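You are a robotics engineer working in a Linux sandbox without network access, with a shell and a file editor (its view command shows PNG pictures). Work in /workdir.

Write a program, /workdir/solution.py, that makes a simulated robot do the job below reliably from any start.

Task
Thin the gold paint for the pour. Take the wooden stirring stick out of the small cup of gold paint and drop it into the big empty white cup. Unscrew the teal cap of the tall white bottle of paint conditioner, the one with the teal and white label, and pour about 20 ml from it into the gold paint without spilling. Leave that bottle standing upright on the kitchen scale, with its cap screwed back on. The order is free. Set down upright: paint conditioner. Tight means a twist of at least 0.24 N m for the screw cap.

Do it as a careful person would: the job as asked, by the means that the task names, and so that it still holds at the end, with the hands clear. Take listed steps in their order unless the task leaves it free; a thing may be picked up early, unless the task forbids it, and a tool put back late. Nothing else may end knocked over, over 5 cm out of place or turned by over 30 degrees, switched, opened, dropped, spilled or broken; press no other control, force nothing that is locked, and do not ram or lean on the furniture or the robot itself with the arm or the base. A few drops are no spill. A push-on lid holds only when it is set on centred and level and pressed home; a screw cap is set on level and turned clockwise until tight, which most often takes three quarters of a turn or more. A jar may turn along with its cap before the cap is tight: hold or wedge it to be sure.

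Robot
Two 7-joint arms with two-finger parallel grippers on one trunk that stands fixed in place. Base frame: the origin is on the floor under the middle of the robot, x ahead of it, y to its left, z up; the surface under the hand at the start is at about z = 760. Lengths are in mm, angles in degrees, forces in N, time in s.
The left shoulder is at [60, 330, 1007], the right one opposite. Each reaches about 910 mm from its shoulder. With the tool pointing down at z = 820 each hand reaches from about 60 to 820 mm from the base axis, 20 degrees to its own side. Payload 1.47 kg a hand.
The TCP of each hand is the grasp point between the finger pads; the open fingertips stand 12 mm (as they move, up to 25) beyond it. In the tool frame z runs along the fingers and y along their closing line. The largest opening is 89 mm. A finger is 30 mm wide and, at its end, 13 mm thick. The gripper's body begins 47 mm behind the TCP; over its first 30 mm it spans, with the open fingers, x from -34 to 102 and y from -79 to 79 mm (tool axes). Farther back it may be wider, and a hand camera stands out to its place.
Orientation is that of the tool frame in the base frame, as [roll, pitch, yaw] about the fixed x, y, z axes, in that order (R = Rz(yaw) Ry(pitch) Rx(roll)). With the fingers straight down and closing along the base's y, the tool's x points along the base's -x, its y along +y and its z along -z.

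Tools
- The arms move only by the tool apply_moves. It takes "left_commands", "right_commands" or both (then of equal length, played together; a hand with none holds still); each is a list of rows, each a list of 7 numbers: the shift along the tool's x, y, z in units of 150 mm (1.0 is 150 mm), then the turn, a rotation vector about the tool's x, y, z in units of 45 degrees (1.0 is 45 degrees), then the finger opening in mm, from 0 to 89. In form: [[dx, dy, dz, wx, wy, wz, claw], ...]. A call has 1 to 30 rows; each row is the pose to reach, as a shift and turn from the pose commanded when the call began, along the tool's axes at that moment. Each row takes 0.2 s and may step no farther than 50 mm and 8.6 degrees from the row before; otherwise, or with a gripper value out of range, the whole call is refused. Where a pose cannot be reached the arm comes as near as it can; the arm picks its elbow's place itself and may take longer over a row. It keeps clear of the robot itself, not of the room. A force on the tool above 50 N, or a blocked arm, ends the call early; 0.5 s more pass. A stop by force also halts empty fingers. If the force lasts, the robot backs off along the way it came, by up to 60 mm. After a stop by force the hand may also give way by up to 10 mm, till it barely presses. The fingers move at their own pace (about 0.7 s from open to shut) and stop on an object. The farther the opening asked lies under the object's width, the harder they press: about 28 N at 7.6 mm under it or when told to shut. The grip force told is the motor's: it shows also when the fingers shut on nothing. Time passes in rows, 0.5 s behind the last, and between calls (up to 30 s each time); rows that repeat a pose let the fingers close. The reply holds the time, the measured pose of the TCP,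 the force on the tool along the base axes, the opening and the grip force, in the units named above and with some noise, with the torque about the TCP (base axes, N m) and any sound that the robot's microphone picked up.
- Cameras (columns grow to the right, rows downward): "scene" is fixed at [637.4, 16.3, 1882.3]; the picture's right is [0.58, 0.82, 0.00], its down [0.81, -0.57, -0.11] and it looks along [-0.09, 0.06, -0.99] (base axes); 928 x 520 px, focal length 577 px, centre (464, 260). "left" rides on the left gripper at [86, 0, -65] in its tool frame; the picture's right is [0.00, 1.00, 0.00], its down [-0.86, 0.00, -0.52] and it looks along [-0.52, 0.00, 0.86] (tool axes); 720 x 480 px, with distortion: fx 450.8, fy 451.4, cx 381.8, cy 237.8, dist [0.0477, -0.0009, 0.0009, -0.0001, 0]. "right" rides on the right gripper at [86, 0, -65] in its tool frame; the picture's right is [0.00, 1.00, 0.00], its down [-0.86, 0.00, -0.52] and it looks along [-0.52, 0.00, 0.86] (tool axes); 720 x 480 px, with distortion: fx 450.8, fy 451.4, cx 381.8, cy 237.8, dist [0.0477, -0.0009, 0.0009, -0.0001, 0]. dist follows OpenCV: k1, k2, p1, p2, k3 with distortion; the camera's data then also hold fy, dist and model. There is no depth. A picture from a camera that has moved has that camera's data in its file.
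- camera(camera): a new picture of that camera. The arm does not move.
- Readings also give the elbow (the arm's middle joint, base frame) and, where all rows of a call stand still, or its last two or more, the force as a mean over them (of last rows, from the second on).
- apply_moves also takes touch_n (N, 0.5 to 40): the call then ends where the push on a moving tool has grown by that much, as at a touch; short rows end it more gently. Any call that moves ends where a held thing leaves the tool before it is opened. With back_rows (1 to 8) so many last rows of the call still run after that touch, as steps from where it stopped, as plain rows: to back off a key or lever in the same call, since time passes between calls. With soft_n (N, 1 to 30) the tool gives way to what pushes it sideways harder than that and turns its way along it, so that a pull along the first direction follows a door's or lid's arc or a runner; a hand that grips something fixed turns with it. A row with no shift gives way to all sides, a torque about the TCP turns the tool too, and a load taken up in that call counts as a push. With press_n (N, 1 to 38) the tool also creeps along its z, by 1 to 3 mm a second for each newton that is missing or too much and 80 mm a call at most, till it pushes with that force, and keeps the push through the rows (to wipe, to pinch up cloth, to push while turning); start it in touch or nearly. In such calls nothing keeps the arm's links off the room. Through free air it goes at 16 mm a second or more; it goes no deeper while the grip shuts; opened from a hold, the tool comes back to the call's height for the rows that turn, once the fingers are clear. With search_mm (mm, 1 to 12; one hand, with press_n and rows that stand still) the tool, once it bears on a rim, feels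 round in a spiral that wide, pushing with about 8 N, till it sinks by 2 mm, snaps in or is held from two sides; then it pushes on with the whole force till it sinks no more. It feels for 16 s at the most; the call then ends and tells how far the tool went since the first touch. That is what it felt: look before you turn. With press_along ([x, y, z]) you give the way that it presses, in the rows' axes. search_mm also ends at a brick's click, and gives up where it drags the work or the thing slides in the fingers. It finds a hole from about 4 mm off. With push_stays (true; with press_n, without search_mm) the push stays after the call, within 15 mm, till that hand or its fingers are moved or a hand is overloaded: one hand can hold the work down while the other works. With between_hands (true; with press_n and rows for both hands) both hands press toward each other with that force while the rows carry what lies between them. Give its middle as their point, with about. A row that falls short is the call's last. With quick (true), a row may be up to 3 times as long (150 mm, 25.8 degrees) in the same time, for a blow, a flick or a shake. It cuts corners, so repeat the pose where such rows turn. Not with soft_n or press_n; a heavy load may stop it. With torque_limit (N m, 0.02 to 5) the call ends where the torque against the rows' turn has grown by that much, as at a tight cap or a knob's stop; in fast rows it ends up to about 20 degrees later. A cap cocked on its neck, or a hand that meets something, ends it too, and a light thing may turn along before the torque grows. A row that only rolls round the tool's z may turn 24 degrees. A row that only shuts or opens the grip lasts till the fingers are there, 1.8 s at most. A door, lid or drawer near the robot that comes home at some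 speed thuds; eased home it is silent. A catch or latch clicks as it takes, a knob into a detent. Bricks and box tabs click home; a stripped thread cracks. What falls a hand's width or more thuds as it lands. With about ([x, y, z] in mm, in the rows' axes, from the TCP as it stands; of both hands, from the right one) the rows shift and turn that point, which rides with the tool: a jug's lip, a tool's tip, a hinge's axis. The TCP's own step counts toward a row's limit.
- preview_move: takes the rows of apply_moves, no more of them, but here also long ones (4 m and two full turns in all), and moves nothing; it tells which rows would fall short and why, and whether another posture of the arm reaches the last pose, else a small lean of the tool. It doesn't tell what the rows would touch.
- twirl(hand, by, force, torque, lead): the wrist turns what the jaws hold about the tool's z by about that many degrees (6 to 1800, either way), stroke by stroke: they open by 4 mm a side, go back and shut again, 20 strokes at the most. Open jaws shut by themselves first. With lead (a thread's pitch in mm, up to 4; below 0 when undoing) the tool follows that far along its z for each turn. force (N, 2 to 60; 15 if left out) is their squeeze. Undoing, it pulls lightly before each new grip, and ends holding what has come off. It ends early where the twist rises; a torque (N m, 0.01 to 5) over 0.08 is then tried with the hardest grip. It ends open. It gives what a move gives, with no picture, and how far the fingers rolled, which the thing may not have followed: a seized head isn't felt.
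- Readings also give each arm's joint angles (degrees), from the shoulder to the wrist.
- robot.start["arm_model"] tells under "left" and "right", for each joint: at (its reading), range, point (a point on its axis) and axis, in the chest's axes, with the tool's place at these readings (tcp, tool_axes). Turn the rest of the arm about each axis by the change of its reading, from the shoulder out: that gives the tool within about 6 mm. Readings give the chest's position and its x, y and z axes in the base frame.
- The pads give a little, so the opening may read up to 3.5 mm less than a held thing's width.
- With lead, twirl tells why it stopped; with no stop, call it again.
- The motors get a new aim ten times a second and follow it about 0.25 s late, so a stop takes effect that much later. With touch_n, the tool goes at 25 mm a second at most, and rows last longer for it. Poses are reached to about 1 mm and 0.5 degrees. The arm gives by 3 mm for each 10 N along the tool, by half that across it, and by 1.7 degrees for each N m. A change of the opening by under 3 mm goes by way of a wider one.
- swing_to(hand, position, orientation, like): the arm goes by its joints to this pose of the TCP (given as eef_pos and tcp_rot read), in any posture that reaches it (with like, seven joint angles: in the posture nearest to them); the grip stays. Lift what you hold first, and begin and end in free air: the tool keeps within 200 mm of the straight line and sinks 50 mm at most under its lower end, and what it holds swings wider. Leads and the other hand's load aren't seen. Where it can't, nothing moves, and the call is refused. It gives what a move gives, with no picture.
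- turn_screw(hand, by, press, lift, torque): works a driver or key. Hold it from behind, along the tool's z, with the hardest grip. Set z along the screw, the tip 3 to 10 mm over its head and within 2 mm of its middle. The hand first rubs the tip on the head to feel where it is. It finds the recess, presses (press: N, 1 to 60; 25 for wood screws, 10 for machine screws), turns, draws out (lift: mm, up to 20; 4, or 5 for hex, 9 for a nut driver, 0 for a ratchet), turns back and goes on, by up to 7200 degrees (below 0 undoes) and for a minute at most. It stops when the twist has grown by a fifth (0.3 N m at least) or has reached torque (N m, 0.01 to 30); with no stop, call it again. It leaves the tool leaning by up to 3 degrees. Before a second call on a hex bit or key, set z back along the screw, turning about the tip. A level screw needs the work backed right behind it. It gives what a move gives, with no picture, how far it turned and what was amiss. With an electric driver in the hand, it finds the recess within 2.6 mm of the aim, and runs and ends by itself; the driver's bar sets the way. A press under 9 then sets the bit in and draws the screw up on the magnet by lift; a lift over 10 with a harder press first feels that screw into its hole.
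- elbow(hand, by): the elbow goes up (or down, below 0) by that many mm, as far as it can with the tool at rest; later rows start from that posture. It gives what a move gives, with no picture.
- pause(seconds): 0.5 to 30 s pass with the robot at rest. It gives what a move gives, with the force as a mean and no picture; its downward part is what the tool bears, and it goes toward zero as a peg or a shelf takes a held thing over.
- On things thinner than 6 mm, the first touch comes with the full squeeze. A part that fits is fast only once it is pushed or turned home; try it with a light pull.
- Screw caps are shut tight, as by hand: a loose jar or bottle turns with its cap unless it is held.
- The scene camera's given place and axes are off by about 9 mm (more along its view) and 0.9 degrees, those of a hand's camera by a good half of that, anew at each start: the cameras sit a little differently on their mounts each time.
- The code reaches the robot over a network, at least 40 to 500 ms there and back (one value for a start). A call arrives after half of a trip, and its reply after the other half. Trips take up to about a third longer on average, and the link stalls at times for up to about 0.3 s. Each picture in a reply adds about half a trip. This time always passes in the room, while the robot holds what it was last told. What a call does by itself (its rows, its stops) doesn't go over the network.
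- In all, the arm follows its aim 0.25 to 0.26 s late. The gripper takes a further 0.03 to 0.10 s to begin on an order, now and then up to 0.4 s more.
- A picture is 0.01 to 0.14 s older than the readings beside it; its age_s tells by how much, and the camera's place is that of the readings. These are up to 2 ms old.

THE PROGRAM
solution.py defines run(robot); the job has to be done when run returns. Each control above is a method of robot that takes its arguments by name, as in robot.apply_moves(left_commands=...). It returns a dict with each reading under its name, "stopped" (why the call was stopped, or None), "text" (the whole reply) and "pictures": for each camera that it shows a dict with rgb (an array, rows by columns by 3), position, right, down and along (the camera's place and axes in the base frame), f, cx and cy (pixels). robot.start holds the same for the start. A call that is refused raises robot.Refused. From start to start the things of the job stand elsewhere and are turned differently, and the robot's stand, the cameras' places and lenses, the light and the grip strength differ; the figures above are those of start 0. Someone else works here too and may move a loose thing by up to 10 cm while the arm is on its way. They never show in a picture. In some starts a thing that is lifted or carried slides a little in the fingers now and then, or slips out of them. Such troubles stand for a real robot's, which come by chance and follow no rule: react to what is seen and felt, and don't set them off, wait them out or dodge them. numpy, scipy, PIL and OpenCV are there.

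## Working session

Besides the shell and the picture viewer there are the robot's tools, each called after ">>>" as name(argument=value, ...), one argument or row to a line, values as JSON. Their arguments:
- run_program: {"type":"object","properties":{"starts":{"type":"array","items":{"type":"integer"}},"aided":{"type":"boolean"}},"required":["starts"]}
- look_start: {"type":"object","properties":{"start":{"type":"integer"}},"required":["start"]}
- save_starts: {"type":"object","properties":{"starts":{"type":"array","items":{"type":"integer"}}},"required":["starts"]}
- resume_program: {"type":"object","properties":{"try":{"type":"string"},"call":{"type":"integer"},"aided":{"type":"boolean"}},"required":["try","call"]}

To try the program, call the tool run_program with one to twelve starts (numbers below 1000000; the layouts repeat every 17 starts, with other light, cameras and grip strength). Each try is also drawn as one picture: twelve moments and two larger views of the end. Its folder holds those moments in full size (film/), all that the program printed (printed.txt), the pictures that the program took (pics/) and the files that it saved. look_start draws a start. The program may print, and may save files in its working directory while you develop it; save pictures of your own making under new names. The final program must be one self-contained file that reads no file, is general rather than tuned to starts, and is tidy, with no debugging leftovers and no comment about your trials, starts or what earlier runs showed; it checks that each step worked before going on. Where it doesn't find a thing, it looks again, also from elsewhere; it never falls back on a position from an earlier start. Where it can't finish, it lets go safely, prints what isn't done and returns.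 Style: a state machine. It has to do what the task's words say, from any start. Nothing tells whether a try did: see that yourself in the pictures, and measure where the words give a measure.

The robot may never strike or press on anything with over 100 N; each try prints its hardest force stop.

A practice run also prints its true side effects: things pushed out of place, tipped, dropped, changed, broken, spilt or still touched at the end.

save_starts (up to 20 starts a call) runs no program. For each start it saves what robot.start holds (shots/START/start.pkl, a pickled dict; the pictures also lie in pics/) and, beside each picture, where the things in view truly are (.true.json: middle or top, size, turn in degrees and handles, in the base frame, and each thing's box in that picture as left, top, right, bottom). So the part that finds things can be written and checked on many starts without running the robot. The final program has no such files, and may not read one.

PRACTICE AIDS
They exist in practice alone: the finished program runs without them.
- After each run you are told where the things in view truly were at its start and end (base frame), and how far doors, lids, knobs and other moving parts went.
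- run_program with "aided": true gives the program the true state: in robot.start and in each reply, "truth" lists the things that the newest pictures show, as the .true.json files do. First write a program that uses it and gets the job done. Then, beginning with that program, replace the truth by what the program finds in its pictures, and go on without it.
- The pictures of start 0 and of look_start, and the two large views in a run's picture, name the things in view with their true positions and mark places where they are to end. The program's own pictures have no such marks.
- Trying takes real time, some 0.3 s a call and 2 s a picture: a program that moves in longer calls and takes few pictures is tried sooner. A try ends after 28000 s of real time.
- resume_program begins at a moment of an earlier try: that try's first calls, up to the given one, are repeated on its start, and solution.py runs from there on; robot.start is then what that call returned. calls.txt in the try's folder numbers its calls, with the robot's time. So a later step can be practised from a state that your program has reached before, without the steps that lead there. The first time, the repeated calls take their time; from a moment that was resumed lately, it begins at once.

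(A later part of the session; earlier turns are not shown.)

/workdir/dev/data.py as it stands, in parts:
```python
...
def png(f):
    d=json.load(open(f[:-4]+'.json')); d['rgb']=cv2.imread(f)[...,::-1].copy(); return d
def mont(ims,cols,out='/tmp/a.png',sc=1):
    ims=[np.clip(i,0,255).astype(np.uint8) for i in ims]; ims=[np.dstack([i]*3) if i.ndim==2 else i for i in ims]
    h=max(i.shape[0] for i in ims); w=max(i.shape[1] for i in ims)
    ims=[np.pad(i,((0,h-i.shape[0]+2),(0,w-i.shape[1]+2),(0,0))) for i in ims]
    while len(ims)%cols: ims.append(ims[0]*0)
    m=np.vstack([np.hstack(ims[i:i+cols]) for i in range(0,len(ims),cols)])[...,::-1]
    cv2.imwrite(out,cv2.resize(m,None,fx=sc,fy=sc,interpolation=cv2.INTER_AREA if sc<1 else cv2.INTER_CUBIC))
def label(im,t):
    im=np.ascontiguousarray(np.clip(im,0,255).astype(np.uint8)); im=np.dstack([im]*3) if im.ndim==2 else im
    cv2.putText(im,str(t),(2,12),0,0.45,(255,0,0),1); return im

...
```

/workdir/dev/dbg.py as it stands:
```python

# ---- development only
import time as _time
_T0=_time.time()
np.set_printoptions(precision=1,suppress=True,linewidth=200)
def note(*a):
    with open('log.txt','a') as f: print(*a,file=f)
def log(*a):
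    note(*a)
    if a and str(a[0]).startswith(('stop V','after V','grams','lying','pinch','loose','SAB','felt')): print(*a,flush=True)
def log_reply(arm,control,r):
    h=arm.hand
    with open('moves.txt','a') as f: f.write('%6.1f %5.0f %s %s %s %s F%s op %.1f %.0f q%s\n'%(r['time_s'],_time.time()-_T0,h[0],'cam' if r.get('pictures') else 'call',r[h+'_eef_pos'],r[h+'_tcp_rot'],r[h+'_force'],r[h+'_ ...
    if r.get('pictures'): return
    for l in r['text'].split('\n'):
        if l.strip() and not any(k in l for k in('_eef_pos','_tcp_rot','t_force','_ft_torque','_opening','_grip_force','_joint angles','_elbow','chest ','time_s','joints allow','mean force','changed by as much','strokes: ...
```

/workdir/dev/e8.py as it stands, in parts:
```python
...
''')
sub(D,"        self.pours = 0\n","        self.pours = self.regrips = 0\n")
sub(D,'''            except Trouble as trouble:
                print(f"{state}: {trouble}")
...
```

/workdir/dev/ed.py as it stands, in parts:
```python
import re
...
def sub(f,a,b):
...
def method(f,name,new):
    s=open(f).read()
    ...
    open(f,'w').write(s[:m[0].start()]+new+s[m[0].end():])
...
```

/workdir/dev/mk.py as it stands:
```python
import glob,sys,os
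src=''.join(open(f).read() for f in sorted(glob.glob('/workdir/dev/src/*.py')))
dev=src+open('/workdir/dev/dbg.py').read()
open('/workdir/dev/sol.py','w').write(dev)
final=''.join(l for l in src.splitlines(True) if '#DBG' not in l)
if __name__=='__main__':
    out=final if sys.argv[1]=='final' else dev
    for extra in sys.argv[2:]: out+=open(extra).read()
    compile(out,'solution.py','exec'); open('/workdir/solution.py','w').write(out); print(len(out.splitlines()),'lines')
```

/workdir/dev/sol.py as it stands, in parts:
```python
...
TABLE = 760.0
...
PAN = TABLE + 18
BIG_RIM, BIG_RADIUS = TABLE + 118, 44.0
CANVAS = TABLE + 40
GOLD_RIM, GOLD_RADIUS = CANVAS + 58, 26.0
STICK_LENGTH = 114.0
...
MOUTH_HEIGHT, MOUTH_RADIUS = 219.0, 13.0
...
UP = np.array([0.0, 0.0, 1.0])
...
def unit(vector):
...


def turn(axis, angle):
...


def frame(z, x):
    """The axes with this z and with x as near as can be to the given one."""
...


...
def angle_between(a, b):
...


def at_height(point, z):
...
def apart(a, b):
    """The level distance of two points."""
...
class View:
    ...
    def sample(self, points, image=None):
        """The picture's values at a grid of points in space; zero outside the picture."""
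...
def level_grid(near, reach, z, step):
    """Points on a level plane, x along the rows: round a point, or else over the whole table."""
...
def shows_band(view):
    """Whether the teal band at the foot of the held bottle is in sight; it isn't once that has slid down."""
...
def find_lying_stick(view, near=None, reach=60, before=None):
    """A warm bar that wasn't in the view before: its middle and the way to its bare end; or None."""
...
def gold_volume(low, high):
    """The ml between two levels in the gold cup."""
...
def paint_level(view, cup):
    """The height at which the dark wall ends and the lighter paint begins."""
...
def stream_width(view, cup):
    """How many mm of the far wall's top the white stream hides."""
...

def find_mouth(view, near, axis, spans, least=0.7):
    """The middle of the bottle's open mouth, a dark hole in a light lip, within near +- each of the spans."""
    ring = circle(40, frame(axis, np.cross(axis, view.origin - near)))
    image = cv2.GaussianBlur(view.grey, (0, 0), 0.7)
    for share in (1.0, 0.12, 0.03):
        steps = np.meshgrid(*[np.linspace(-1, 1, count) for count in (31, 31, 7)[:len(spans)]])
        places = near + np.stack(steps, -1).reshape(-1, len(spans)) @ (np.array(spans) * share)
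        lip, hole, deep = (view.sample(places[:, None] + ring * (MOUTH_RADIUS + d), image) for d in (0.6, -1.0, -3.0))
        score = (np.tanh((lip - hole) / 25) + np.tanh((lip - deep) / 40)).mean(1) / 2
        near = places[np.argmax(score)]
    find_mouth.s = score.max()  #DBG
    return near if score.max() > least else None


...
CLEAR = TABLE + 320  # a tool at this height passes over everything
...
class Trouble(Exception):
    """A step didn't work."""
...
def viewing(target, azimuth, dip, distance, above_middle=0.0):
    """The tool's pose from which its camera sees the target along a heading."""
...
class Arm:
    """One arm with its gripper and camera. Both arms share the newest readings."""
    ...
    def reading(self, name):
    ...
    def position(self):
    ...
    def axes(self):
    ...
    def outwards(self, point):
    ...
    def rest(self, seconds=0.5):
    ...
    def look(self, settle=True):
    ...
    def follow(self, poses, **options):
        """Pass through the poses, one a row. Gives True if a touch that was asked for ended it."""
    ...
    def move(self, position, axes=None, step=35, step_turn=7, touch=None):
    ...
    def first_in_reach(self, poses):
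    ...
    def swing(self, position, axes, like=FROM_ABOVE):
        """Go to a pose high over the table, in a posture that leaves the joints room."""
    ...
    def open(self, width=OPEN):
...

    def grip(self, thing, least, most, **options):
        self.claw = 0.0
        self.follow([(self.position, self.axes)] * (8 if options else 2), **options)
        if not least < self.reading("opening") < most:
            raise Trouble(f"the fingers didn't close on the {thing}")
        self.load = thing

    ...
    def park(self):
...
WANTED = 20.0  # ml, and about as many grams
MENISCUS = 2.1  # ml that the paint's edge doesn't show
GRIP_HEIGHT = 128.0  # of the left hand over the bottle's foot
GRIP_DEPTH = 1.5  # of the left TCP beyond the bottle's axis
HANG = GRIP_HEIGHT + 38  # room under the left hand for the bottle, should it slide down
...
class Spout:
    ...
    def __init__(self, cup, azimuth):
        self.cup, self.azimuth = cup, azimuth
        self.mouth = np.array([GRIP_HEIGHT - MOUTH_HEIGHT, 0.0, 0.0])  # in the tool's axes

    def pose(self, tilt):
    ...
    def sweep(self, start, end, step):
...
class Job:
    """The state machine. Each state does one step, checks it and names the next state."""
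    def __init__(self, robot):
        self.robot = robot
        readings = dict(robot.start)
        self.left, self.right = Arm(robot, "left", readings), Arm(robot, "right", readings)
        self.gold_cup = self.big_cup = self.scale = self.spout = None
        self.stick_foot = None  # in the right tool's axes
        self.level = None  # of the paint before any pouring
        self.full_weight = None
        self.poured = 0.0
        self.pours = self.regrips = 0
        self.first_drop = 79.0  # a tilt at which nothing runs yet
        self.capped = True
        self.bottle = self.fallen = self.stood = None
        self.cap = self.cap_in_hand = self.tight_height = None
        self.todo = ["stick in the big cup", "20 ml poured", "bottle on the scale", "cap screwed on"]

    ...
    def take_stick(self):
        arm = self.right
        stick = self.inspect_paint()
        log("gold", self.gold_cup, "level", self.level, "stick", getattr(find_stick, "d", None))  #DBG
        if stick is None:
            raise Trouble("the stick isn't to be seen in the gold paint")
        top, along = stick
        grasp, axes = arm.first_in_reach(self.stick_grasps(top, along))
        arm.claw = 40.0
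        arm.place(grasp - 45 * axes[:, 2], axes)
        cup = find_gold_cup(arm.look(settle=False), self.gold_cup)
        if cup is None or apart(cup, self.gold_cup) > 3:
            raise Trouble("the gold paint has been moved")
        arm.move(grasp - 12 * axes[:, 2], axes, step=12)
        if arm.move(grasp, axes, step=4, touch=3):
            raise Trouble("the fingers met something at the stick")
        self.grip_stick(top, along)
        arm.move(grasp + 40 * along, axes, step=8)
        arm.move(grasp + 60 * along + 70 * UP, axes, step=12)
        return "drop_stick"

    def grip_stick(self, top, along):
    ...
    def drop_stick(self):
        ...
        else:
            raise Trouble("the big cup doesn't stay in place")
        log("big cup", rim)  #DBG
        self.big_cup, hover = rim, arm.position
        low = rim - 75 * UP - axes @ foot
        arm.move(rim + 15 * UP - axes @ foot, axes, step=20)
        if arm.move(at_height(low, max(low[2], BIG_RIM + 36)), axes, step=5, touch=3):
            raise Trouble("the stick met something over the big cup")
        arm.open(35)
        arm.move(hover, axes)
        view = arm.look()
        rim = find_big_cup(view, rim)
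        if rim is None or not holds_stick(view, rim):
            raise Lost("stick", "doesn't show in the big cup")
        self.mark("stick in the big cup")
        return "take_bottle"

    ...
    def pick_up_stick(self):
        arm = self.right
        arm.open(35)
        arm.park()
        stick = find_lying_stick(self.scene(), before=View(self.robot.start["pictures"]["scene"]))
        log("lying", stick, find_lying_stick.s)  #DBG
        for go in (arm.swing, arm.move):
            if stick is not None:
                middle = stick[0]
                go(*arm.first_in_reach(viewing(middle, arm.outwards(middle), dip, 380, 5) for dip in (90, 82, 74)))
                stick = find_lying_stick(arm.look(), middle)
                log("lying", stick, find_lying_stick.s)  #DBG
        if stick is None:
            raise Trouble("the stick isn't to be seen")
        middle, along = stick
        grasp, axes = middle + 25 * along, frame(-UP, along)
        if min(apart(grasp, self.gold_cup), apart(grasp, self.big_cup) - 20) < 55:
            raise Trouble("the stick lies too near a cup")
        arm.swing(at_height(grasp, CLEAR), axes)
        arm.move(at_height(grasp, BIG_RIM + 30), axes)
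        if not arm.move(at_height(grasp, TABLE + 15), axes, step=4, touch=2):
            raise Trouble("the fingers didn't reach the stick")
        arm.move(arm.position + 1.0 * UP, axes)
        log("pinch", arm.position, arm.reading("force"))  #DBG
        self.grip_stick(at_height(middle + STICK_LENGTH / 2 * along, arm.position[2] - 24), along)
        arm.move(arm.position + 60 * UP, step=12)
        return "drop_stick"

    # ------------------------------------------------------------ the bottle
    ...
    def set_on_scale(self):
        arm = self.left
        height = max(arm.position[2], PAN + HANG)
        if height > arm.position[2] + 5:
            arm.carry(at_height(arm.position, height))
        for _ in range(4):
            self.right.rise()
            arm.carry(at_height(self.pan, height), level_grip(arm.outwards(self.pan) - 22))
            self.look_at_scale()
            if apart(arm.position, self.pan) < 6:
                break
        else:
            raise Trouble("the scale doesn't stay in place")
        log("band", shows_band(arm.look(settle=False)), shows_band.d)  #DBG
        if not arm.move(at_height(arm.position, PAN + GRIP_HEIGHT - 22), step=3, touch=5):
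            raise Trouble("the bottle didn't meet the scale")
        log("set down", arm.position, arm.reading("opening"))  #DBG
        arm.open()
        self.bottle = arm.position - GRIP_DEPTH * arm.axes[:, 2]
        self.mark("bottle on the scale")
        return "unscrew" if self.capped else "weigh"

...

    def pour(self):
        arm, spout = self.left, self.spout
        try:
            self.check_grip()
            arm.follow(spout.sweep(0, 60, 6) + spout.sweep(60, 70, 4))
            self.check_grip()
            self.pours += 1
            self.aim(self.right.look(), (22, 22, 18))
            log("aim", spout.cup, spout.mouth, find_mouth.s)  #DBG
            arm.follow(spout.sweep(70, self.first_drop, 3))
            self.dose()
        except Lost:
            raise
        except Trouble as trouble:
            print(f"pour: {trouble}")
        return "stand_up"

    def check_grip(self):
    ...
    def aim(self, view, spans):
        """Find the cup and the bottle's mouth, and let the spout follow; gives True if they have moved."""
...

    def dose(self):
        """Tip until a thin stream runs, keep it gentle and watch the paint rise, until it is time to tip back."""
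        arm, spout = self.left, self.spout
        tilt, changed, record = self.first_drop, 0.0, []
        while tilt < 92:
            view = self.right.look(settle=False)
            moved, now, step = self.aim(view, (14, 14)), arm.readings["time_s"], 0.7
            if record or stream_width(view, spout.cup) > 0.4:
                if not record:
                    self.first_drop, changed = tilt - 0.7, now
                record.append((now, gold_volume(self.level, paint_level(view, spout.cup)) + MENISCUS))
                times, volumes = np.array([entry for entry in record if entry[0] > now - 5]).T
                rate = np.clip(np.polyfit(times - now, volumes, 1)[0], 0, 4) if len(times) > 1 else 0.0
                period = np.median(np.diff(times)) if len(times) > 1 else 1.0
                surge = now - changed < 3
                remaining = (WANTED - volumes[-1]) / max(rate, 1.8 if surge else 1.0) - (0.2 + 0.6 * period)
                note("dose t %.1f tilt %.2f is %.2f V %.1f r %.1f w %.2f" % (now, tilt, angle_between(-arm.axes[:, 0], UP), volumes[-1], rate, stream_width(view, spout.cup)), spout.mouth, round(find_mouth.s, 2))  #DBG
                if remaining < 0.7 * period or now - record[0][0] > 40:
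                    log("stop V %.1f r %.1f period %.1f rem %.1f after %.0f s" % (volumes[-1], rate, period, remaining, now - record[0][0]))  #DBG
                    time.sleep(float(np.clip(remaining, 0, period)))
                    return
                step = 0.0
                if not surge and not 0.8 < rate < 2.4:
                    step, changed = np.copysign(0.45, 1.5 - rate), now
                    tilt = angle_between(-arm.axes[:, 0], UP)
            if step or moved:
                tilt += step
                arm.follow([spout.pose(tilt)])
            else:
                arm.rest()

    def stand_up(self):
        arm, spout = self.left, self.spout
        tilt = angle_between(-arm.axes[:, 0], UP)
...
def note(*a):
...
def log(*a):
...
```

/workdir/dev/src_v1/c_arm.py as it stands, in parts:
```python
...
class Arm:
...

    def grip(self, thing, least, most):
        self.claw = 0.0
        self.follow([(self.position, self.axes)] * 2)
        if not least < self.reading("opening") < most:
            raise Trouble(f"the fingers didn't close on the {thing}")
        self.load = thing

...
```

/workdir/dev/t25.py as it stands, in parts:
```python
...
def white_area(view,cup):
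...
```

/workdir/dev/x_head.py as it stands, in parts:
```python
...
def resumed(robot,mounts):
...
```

```bash
cd /workdir/dev; cat > e9.py <<'E'
from ed import *
import re
s=open(B).read(); s,n=re.subn(r'def shows_band.*?\n\n\n','',s,flags=re.S); assert n==1; open(B,'w').write(s)
sub(B,'''def find_mouth(view, near''','''def white_area(view, cup):
    """How many square mm of the gold cup's opening show white."""
    grid = level_grid(cup, GOLD_RADIUS, cup[2], 0.4)
    inside = np.linalg.norm(grid - cup, axis=2) < GOLD_RADIUS - 4
    red, _, blue = view.sample(grid, cv2.GaussianBlur(view.rgb, (0, 0), 0.6))[inside].T
    return float(np.clip((blue / np.maximum(red, 1) - 0.62) / 0.2, 0, 1).sum() * 0.4 ** 2)


def find_mouth(view, near''')
sub(D,'''        log("band", shows_band(arm.look(settle=False)), shows_band.d)  #DBG\n''','')
s=open(D).read(); s,n=re.subn(r'    def check_grip.*?#DBG\n\n','',s,flags=re.S); assert n==1; open(D,'w').write(s)
sub(D,"        self.pours = self.regrips = 0\n","        self.pours = 0\n")
sub(D,'''        self.mouth = np.array([GRIP_HEIGHT - MOUTH_HEIGHT, 0.0, 0.0])  # in the tool's axes''','''        self.mouth = np.array([GRIP_HEIGHT + 5 - MOUTH_HEIGHT, 0.0, 0.0])  # in the tool's axes, until it is seen''')
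method(D,'pour','''    def pour(self):
        arm, spout = self.left, self.spout
        try:
            arm.follow(spout.sweep(0, 60, 6) + spout.sweep(60, 70, 4))
            self.aim(self.right.look(), (22, 22, 18))
            log("aim", spout.cup, spout.mouth, find_mouth.s)  #DBG
            if spout.mouth[0] > GRIP_HEIGHT + 18 - MOUTH_HEIGHT:
                raise Trouble("the bottle has slid in the fingers and needs a new grip")
            arm.follow(spout.sweep(70, self.first_drop, 3))
            self.pours += 1
            self.dose()
        except Lost:
            raise
        except Trouble as trouble:
            print(f"pour: {trouble}")
        return "stand_up"
''')
method(D,'dose','''    def dose(self):
        """Tip until a thin stream runs, keep it gentle and watch the paint rise, until it is time to tip back."""
        arm, spout = self.left, self.spout
        tilt, changed, whites, record = self.first_drop, 0.0, [], []
        while tilt < 92:
            view = self.right.look(settle=False)
            moved, now, step = self.aim(view, (14, 14)), arm.readings["time_s"], TILT_STEP
            whites.append(white_area(view, spout.cup))
            if record or whites[0] < 0.5 < whites[-1] - 0.5 or stream_width(view, spout.cup) > 0.4:
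                volume = gold_volume(self.level, paint_level(view, spout.cup)) + MENISCUS
                if not record:
                    self.first_drop, changed = tilt - TILT_STEP, now
                record.append((now, max(volume, record[-1][1] - 1 if record else self.poured - 2)))
                times, volumes = np.array([entry for entry in record if entry[0] > now - 5]).T
                rate = np.clip(np.polyfit(times - now, volumes, 1)[0], 0, 4) if len(times) > 1 else 0.0
                period = np.median(np.diff(times)) if len(times) > 1 else 1.0
                surge = now - changed < 3
                remaining = (WANTED - volumes[-1]) / max(rate, 1.8 if surge else 1.0) - (0.2 + 0.6 * period)
                note("dose t %.1f tilt %.2f is %.2f V %.1f r %.1f w %.2f a %.0f" % (now, tilt, angle_between(-arm.axes[:, 0], UP), volume, rate, stream_width(view, spout.cup), whites[-1]), spout.mouth, round(find_mouth.s, 2))  #DBG
                if remaining < 0.7 * period or now - record[0][0] > 45:
                    log("stop V %.1f r %.1f period %.1f rem %.1f after %.0f s" % (volumes[-1], rate, period, remaining, now - record[0][0]))  #DBG
                    time.sleep(float(np.clip(remaining, 0, period)))
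                    return
                step = 0.0
                if not surge and not 0.8 < rate < 2.4:
                    step, changed = np.copysign(TILT_STEP, 1.5 - rate), now
                    tilt = angle_between(-arm.axes[:, 0], UP)
            if step or moved:
                tilt += step
                arm.follow([spout.pose(tilt)])
            else:
                arm.rest()
''')
sub(D,'''MENISCUS = 2.1  # ml that the paint's edge doesn't show
''','''MENISCUS = 2.1  # ml that the paint's edge doesn't show
TILT_STEP = 0.45  # the least that the arm follows; it lets about 5 ml run
''')
E
python3 e9.py && python3 mk.py dev && python3 lint.py; grep -n "" ../runs/015_start102/calls.txt | sed -n 78,86p; cat ../runs/018_start102/printed.txt | head -20; cat ../runs/018_start102/moves.txt | cut -c1-120 | tail -12
```

```text
1559 lines
undefined set()
unused defs {'recover_cap', 'recover_bottle', 'recover_stick'}
unused names {'_'}
unused attrs {'score', 'd', 'miss', 'm'}
unknown attrs set()
longest line 302
78:78 104.7 s camera
79:79 105.8 s apply_moves
80:80 107.4 s swing_to
81:81 109.2 s apply_moves
82:82 115.9 s apply_moves
83:83 117.3 s apply_moves
84:84 118.2 s apply_moves
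85:85 120.0 s apply_moves
86:86 121.2 s apply_moves
the fingers didn't close on the stick
0 [ 441.8 -294.9  778. ] [ 442.1 -295.2  786. ] [-1.8 -0.4  5.4] 0.0
Traceback (most recent call last):
  File "solution.py", line 1549, in run
    arm.move(arm.position+25*UP,step=8); print('   lifted',arm.reading('opening')); arm.look(); arm.move(arm.position-23*UP,step=8)
    ~~~~~~~~^^^^^^^^^^^^^^^^^^^^^^^^^^^
  File "solution.py", line 732, in move
    return self.follow(self.line((self.position, self.axes), goal, step, step_turn), **({"touch_n": touch} if touch else {}))
           ~~~~~~~~~~~^^^^^^^^^^^^^^^^^^^^^^^^^^^^^^^^^^^^^^^^^^^^^^^^^^^^^^^^^^^^^^^^^^^^^^^^^^^^^^^^^^^^^^^^^^^^^^^^^^^^^^^
  File "solution.py", line 711, in follow
    raise Trouble(f"the {self.hand} arm was stopped ({reply['stopped']})")
<run_path>.Trouble: the right arm was stopped (stopped in row 3 (right hand): the held thing left the tool; the commanded pose is now the measured one)
 113.2   129 r call [458.3, -294.2, 791.8] [-180.0, 0.0, 28.0] F[-0.7, 0.0, 0.1] op 30.2 0 q[-8, 6, 12, 143, -2, 31, -21
 115.7   131 r call [458.0, -294.1, 1081.2] [-180.0, -0.1, 28.0] F[-0.1, 0.4, -0.4] op 30.2 0 q[-11, -16, 14, 114, 4, 81
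 117.4   133 r call [409.5, -299.6, 1078.9] [180.0, -26.1, 5.2] F[-0.4, 0.0, -0.7] op 30.2 0 q[-11, -48, 12, 146, 14, 56
 118.3   134 r call [409.1, -299.1, 1062.5] [179.9, -26.0, 5.4] F[-0.2, 0.3, 1.2] op 30.2 0 q[-11, -48, 12, 148, 14, 54,
 119.5   135 r call [409.1, -299.3, 1062.6] [180.0, -26.0, 5.3] F[0.2, -0.2, -0.4] op 30.2 0 q[-11, -48, 12, 148, 14, 54
 120.8   138 r call [409.6, -299.8, 1078.9] [180.0, -25.9, 5.3] F[0.3, 0.8, 0.1] op 30.2 0 q[-11, -48, 12, 146, 14, 56, 
 122.6   139 r call [442.3, -292.2, 1079.7] [179.8, 0.2, 35.9] F[0.6, 0.2, 0.2] op 30.2 0 q[-7, -19, 11, 117, 3, 82, -33
 124.9   141 r call [443.6, -295.5, 818.7] [179.8, -0.1, 35.8] F[1.3, 0.2, 0.1] op 30.2 0 q[-7, -1, 12, 146, 0, 35, -31]
 126.1   143 r call [443.4, -295.6, 819.0] [179.8, -0.2, 35.8] F[0.8, 0.2, -0.1] op 30.2 0 q[-7, -1, 12, 146, 0, 35, -31
 129.3   146 r call [441.8, -295.3, 785.1] [-179.8, 0.0, 36.2] F[-1.2, -0.7, 0.9] op 30.2 0 q[-6, 5, 11, 147, -2, 29, -3
 132.0   149 r call [442.1, -295.2, 786.0] [-179.8, 0.0, 36.2] F[-1.8, -0.4, 5.4] op 0.0 22 q[-6, 4, 12, 147, -2, 29, -3
 133.2   151 r call [441.7, -295.2, 792.8] [-179.8, 0.0, 36.2] F[0.6, -0.1, 0.5] op 0.0 23 q[-6, 3, 12, 147, -1, 30, -30
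```

```bash
cd /workdir/dev; cat > x_c.py <<'E'
def run(robot):
    job=resumed(robot,([0.816, 2.948, -3.502, -0.41, 0.399, -0.061],[3.456, -1.774, 3.265, 0.188, -0.385, -0.381]))
    arm=job.right; arm.claw=35.0; middle=at_height(arm.position,PAN)
    def safe(f,*a,**k):
        try: return f(*a,**k)
        except Trouble as t: print('   T',str(t)[:110])
    for k,(w,to,opt,lean) in enumerate([(24,4,dict(press_n=4),0),(24,6,{},0),(24,0,dict(press_n=12),0),(24,3,dict(press_n=4),20),(24,0,{},30),(18,2,dict(press_n=2),0)]):
        safe(arm.open,w); safe(arm.travel,*viewing(middle,arm.outwards(middle),90,380,5))
        middle,along=find_lying_stick(arm.look(),middle); grasp=middle+10*along
        axes=frame(-UP,along if along[0]>0 else -along); axes=axes@turn([0,1,0],lean)
        grasp=grasp-25*at_height(axes[:,2],0)
        safe(arm.travel,at_height(grasp,TABLE+60),axes)
        safe(arm.move,at_height(grasp,TABLE+12),axes,step=4,touch=3); z0=arm.position[2]
        arm.look(settle=False)
        arm.claw=float(to); safe(arm.follow,[(arm.position,arm.axes)]*8,**opt,**({'press_along':(axes.T@-UP).tolist()} if opt and lean else {}))
        print(k,'touch z',z0,arm.position,arm.reading('force'),'op',arm.reading('opening'),arm.reading('grip_force')); arm.look(settle=False)
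        safe(arm.move,arm.position+25*UP,step=4); print('   lifted',arm.position[2],arm.reading('opening'),arm.reading('grip_force')); arm.look(); safe(arm.move,at_height(arm.position,z0+2),step=8)
E
python3 mk.py dev x_head.py x_c.py
```

```text
1585 lines
```

>>> resume_program(
  try="015_start102",
  call=82,
)

```text
start 102: the program ran to its end; ended at 256 s after 102 calls; force stops 1, the hardest at 50 N; side effects: none; picture: runs/020_start102/film.png
truly, at the start (base frame, mm): gold stirring stick middle [860.0, 72.0, 852.0], turned -145.0 degrees; big cup middle [385.0, -171.0, 819.0], turned 158.0 degrees; paint conditioner bottle middle [485.0, 176.0, 869.0], turned 9.0 degrees; gold paint cup middle [874.0, 82.0, 829.0], turned -90.0 degrees; kitchen scale pan top [538.0, 20.0, 778.0], turned -90.0 degrees; screw cap middle [485.0, 176.0, 973.0], turned 9.0 degrees; kitchen scale tare button middle [434.0, -35.0, 779.0], slid to -0.0 (shut 0.0, open 2.0)
truly, at the end (base frame, mm): gold stirring stick middle [428.0, -321.0, 761.0], turned 35.0 degrees; big cup middle [385.0, -171.0, 819.0], turned 158.0 degrees; paint conditioner bottle middle [485.0, 176.0, 869.0], turned 9.0 degrees; gold paint cup middle [874.0, 82.0, 829.0], turned -90.0 degrees; kitchen scale pan top [538.0, 20.0, 778.0], turned -90.0 degrees; kitchen scale tare button middle [434.0, -35.0, 779.0], slid to -0.0 (shut 0.0, open 2.0); small cup middle [665.0, -475.0, 789.0], turned -90.0 degrees; black paint cup middle [730.0, -375.0, 789.0], turned -90.0 degrees; kitchen scale middle [520.0, 20.0, 769.0], turned -90.0 degrees; screw cap middle [485.0, 176.0, 973.0], turned 9.0 degrees; silicone oil bottle middle [833.0, -314.0, 829.0], turned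 -162.0 degrees; screw cap middle [833.0, -314.0, 893.0], turned -162.0 degrees; riser block middle [777.0, -24.0, 772.0], turned -91.0 degrees
truly, parts that move: kitchen scale tare button slides from 0 (shut) to 2 (open) mm: -0 at the start, -0 to -0 on the way, -0 at the end; gold paint flip lid turns from 0 (shut) to 150 (open) degrees: -0 at the start, -0 to -0 on the way, -0 at the end; hair dryer switch slides from 0 (shut) to 20 (open) mm: -0 at the start, -0 to -0 on the way, -0 at the end
0 touch z 785.1 [ 430.4 -305.1  786.5] [-1.8  0.3  5.9] op 3.7 0.0
   lifted 808.9 4.0 0.1
1 touch z 785.3 [ 430.4 -305.9  786.7] [0.  0.3 2.1] op 5.6 0.0
   lifted 810.2 5.8 0.1
2 touch z 785.1 [ 432.4 -309.4  785.8] [-1.9 -0.3 10.6] op 0.1 22.1
   T the right arm was stopped (stopped in row 5 (right hand): the held thing left the tool; the commanded pose is 
   lifted 790.3 0.1 22.7
3 touch z 788.9 [ 425.4 -316.9  788.7] [ 0.5 -0.4  1.3] op 9.8 19.1
   lifted 812.5 9.8 18.5
4 touch z 789.1 [ 422.8 -317.2  789.2] [0.6 0.2 1.1] op 9.8 27.9
   lifted 814.7 9.8 28.4
5 touch z 785.3 [ 433.8 -311.1  786.5] [0.6 0.1 2.2] op 0.6 0.0
   lifted 811.2 1.2 0.1
```

```bash
cd /workdir/dev; grep -n -i "stop\|force" ../runs/020_start102/log.txt | cut -c1-220; cat > t26.py <<'E'
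from data import *
fs=sorted(glob.glob('/workdir/runs/020_start102/pics/*right.png'))[-12:]
mont([label(cv2.resize(png(f)['rgb'],None,fx=.45,fy=.45,interpolation=cv2.INTER_AREA),f[-13:-10]) for f in fs],4)
E
python3 t26.py; awk '$1>195 && $1<240' ../runs/020_start102/moves.txt | cut -c1-130
```

```text
1:   >> 181.9 stopped in row 5 (right hand): the held thing left the tool; the commanded pose is now the measured one
2:   >> 223.6 stops so far: 1, the hardest at 50 N
3:   >> 223.6 stopped in row 9 (right hand): the force on the tool passed its limit at 50 N (the readings are from after the stop); the commanded pose is now the measured one
4:   >> 226.4 stops so far: 1, the hardest at 50 N
5:   >> 228.8 stops so far: 1, the hardest at 50 N
6:   >> 230.0 stops so far: 1, the hardest at 50 N
7:   >> 231.6 stops so far: 1, the hardest at 50 N
8:   >> 232.7 stops so far: 1, the hardest at 50 N
9:   >> 235.2 stops so far: 1, the hardest at 50 N
10:   >> 236.8 stops so far: 1, the hardest at 50 N
11:   >> 237.7 stops so far: 1, the hardest at 50 N
12:   >> 238.9 stops so far: 1, the hardest at 50 N
13:   >> 240.3 stops so far: 1, the hardest at 50 N
14:   >> 242.4 stops so far: 1, the hardest at 50 N
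15:   >> 244.7 stops so far: 1, the hardest at 50 N
16:   >> 247.6 stops so far: 1, the hardest at 50 N
17:   >> 250.4 stops so far: 1, the hardest at 50 N
18:   >> 252.8 stops so far: 1, the hardest at 50 N
19:   >> 254.0 stops so far: 1, the hardest at 50 N
20:   >> 255.6 stops so far: 1, the hardest at 50 N
 195.1   226 r call [426.5, -315.8, 1081.3] [179.8, -20.2, 35.9] F[0.0, -0.5, 0.3] op 24.2 0 q[3, -35, -6, 135, 10, 64, -41]
 197.4   228 r call [423.8, -314.4, 819.2] [-179.6, -20.1, 35.8] F[0.9, 0.3, 0.4] op 24.2 0 q[20, -11, -19, 162, 34, 15, -67]
 200.0   230 r call [426.0, -316.3, 788.9] [-179.9, -19.7, 35.9] F[0.7, -1.1, 1.6] op 24.2 0 q[28, -2, -23, 159, 55, 11, -84]
 203.2   235 r call [425.4, -316.9, 788.7] [-179.9, -19.7, 35.9] F[0.5, -0.4, 1.3] op 9.8 19 q[28, -2, -23, 159, 55, 11, -84]
 205.6   239 r call [425.2, -316.5, 812.5] [-180.0, -19.6, 36.0] F[1.0, -0.4, 0.0] op 9.8 18 q[22, -9, -20, 161, 36, 14, -69]
 206.8   240 r call [425.4, -316.6, 812.7] [-180.0, -19.7, 36.0] F[0.0, 0.0, -0.6] op 9.8 19 q[22, -9, -20, 161, 36, 14, -69]
 208.4   244 r call [425.8, -316.2, 792.0] [-179.9, -19.7, 36.0] F[0.4, 0.5, -0.6] op 9.8 18 q[28, -3, -24, 159, 52, 11, -82]
 209.5   245 r call [425.8, -316.1, 792.0] [-180.0, -19.7, 36.0] F[-0.1, 0.3, 0.3] op 23.9 0 q[28, -3, -24, 159, 52, 11, -82]
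 212.0   247 r call [423.5, -316.5, 1078.8] [179.9, -19.7, 35.9] F[0.4, -0.1, 0.2] op 23.9 0 q[6, -36, -9, 136, 7, 64, -40]
 213.7   249 r call [376.6, -319.1, 1080.5] [-179.9, -26.4, 2.4] F[-0.8, 0.3, -0.5] op 23.9 0 q[-6, -55, 5, 149, 7, 59, -6]
 214.6   249 r call [375.7, -318.6, 1062.1] [-179.6, -25.9, 1.9] F[0.1, 0.3, 0.4] op 23.9 0 q[-5, -55, 5, 152, 7, 57, -6]
 215.7   250 r call [375.7, -318.7, 1061.4] [-179.6, -25.9, 1.8] F[0.1, -0.5, 0.8] op 23.9 0 q[-5, -55, 5, 152, 7, 57, -6]
 217.2   253 r call [375.4, -318.5, 1080.4] [-180.0, -25.8, 2.0] F[-0.2, -0.5, -0.4] op 23.9 0 q[-6, -55, 5, 149, 7, 60, -6]
 218.8   254 r call [423.2, -317.5, 1080.1] [180.0, -29.9, 36.0] F[-0.1, 0.0, 0.0] op 23.9 0 q[10, -43, -15, 143, 10, 55, -43]
 221.1   256 r call [420.5, -314.8, 819.5] [-179.9, -30.3, 36.1] F[1.5, 0.3, 0.5] op 23.9 0 q[57, -22, -59, 167, 38, 1, -78]
 223.6   258 r call [422.8, -317.2, 789.1] [179.9, -29.9, 35.7] F[-0.6, -0.3, -0.2] op 23.9 0 q[81, -25, -84, 166, 38, -8, -82]
 226.4   262 r call [422.8, -317.2, 789.2] [179.9, -29.9, 35.7] F[0.6, 0.2, 1.1] op 9.8 28 q[81, -25, -84, 166, 38, -8, -82]
 228.8   266 r call [422.4, -317.5, 814.7] [179.8, -29.9, 35.7] F[0.2, 0.4, -0.3] op 9.8 28 q[61, -21, -63, 167, 38, 0, -78]
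 230.0   267 r call [422.3, -317.3, 814.7] [179.9, -29.9, 35.7] F[-0.5, 0.3, 0.6] op 9.8 28 q[61, -21, -63, 167, 38, 0, -78]
 231.6   270 r call [423.2, -317.1, 790.6] [179.8, -29.9, 35.8] F[-0.5, -0.3, 0.5] op 9.8 28 q[81, -25, -83, 166, 38, -8, -81]
 232.7   271 r call [423.0, -317.3, 790.6] [179.9, -29.9, 35.7] F[1.2, -0.6, -0.1] op 17.5 0 q[80, -25, -83, 166, 38, -8, -81]
 235.2   273 r call [422.8, -316.1, 1079.6] [179.8, -29.9, 35.7] F[0.0, 0.2, 0.7] op 17.5 0 q[8, -43, -13, 143, 12, 55, -43]
 236.8   274 r call [375.1, -318.2, 1080.5] [180.0, -26.1, 2.5] F[0.1, -0.4, 0.0] op 17.5 0 q[-7, -55, 6, 149, 8, 60, -7]
 237.7   275 r call [374.5, -317.7, 1062.3] [180.0, -26.1, 2.5] F[-0.3, 0.1, 0.4] op 17.5 0 q[-6, -56, 6, 152, 8, 57, -7]
 238.9   276 r call [374.5, -317.8, 1061.9] [180.0, -26.2, 2.5] F[-0.3, 0.2, 0.0] op 17.5 0 q[-6, -56, 6, 153, 8, 57, -7]
```

View /tmp/a.png

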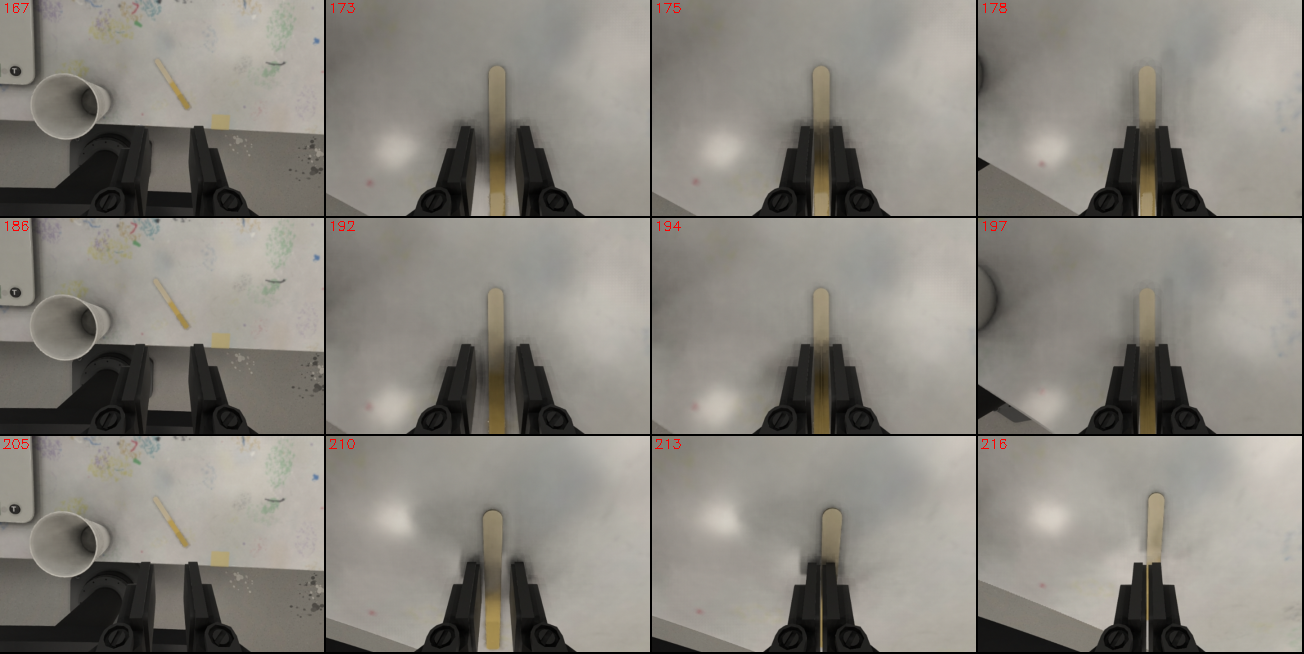

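```bash
cd /workdir/dev; cat > e10.py <<'E'
from ed import *
sub(D,'''        middle, along = stick
        grasp, axes = middle + 25 * along, frame(-UP, along)
        if min(apart(grasp, self.gold_cup), apart(grasp, self.big_cup) - 20) < 55:
            raise Trouble("the stick lies too near a cup")
        arm.swing(at_height(grasp, CLEAR), axes)
        arm.move(at_height(grasp, BIG_RIM + 30), axes)
        if not arm.move(at_height(grasp, TABLE + 15), axes, step=4, touch=2):
            raise Trouble("the fingers didn't reach the stick")
        arm.move(arm.position + 1.0 * UP, axes)
        log("pinch", arm.position, arm.reading("force"))  #DBG
        self.grip_stick(at_height(middle + STICK_LENGTH / 2 * along, arm.position[2] - 24), along)
        arm.move(arm.position + 60 * UP, step=12)
        return "drop_stick"
''','''        grasp, axes = arm.first_in_reach(self.flat_stick_grasps(*stick))
        arm.swing(at_height(grasp, CLEAR), axes)
        arm.move(at_height(grasp, CANVAS + 60), axes)
        if not arm.move(at_height(grasp, TABLE + 15), axes, step=3, touch=3):
            raise Trouble("the fingers didn't reach the stick")
        log("pinch", arm.position, arm.reading("force"))  #DBG
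        along = unit(at_height(axes[:, 0], 0))
        self.grip_stick(at_height(middle + STICK_LENGTH / 2 * along, arm.position[2] - 28), along)
        arm.move(arm.position + 60 * UP, step=12)
        return "drop_stick"

    def flat_stick_grasps(self, middle, bare):
        """Poses clear of the cups that pinch a lying stick with the fingers' corners; their flat ends ride over it."""
        for along in (bare, -bare):
            grasp = middle + 18 * along
            hand = grasp + np.outer([0, 40, 80], along)
            if all(apart(point, self.gold_cup) > 70 and apart(point, self.big_cup) > 115 for point in hand):
                yield grasp, frame(-UP, along) @ turn([0, 1, 0], -18)
''')
sub(D,'''        if stick is None:
            raise Trouble("the stick isn't to be seen")
''','''        if stick is None:
            raise Trouble("the stick isn't to be seen")
        middle = stick[0]
''')
sub(D,'''        for go in (arm.swing, arm.move):
            if stick is not None:
                middle = stick[0]
                go(*arm.first_in_reach(viewing(middle, arm.outwards(middle), dip, 380, 5) for dip in (90, 82, 74)))
                stick = find_lying_stick(arm.look(), middle)
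''','''        for go in (arm.swing, arm.move):
            if stick is not None:
                go(*arm.first_in_reach(viewing(stick[0], arm.outwards(stick[0]), dip, 380, 5) for dip in (90, 82, 74)))
                stick = find_lying_stick(arm.look(), stick[0])
''')
sub(D,'''        middle = stick[0]
        grasp, axes = arm.first''','''        grasp, axes = arm.first''')
sub(D,'at_height(middle + STICK_LENGTH / 2 * along, arm','at_height(stick[0] + STICK_LENGTH / 2 * along, arm')
sub(D,'''        arm.open(35)
        arm.park()
        stick = find_lying''','''        arm.open(26)
        arm.park()
        stick = find_lying''')
sub(C,'''    def grip(self, thing, least, most, **options):
        self.claw = 0.0
        self.follow([(self.position, self.axes)] * (8 if options else 2), **options)
''','''    def grip(self, thing, least, most):
        self.claw = 0.0
        self.follow([(self.position, self.axes)] * 2)
''')
E
python3 e10.py; cat > x_sab.py <<'E'

KEYS={351.9:100,331.2:101,353.2:102,311.5:103,341.4:104,341.7:105,339.4:106,344.9:107,337.0:108,345.3:109,329.6:110,301.9:111,323.7:112,336.8:113,340.3:114,359.4:115}
def let_slip(arm,secs=1.0):
    load=arm.load; log('SAB drop',load,arm.position)
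    arm.open(89 if load=='bottle' else 50); arm.rest(secs); arm.claw=0.0; arm.follow([(arm.position,arm.axes)]*2); arm.load=load
def hook(cls,name,cond,act):
    old=getattr(cls,name); st={'done':False}
    def new(self,*a,**k):
        if not st['done'] and cond(self,*a,**k):
            st['done']=True; act(self,*a,**k)
        return old(self,*a,**k)
    setattr(cls,name,new)
def part(share):
    def act(arm,position,*a,**k):
        p=arm.position+(np.array(position)-arm.position)*share
        (Arm.carry if arm.load=='bottle' else Arm.move)(arm,p); let_slip(arm)
    return act
def run(robot):
    k=KEYS.get(round(robot.start['left_eef_pos'][0],1)); job=Job(robot); print('case',k)
    far=lambda a,p,d=100: apart(a.position,p)>d
    if k==100: hook(Arm,'move',lambda a,p,*r,**kw:a.load=='stick' and p[2]-a.position[2]>60,part(0.3))
    if k==101: hook(Arm,'move',lambda a,p,*r,**kw:a.load=='stick' and far(a,p),part(0.1))
    if k in(102,112): hook(Arm,'move',lambda a,p,*r,**kw:a.load=='stick' and far(a,p),part(0.45))
    if k in(103,113): hook(Arm,'move',lambda a,p,*r,**kw:a.load=='stick' and far(a,p),part(0.7))
    if k==106: hook(Arm,'carry',lambda a,p,*r,**kw:not job.capped and far(a,p) and a.position[0]<600,part(0.55))
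    if k==107: hook(Arm,'move',lambda a,p,*r,**kw:a.load=='cap' and p[2]-a.position[2]>20,part(0.8))
    if k==114: hook(Arm,'move',lambda a,p,*r,**kw:a.load=='cap' and job.pours and p[2]-a.position[2]>100,part(0.17))
    if k==115: hook(Arm,'move',lambda a,p,*r,**kw:a.load=='cap' and far(a,p),part(0.8))
    if k==111: hook(Arm,'carry',lambda a,p,*r,**kw:job.pours and far(a,p),part(0.5))
    with warnings.catch_warnings():
        warnings.simplefilter("ignore")
        job.run()
E
python3 mk.py dev x_sab.py && python3 lint.py
```

```text
1595 lines
undefined set()
unused defs {'recover_cap', 'recover_stick', 'recover_bottle'}
unused names {'kw', '_'}
unused attrs {'m', 'd', 'score', 'miss'}
unknown attrs set()
longest line 302
```

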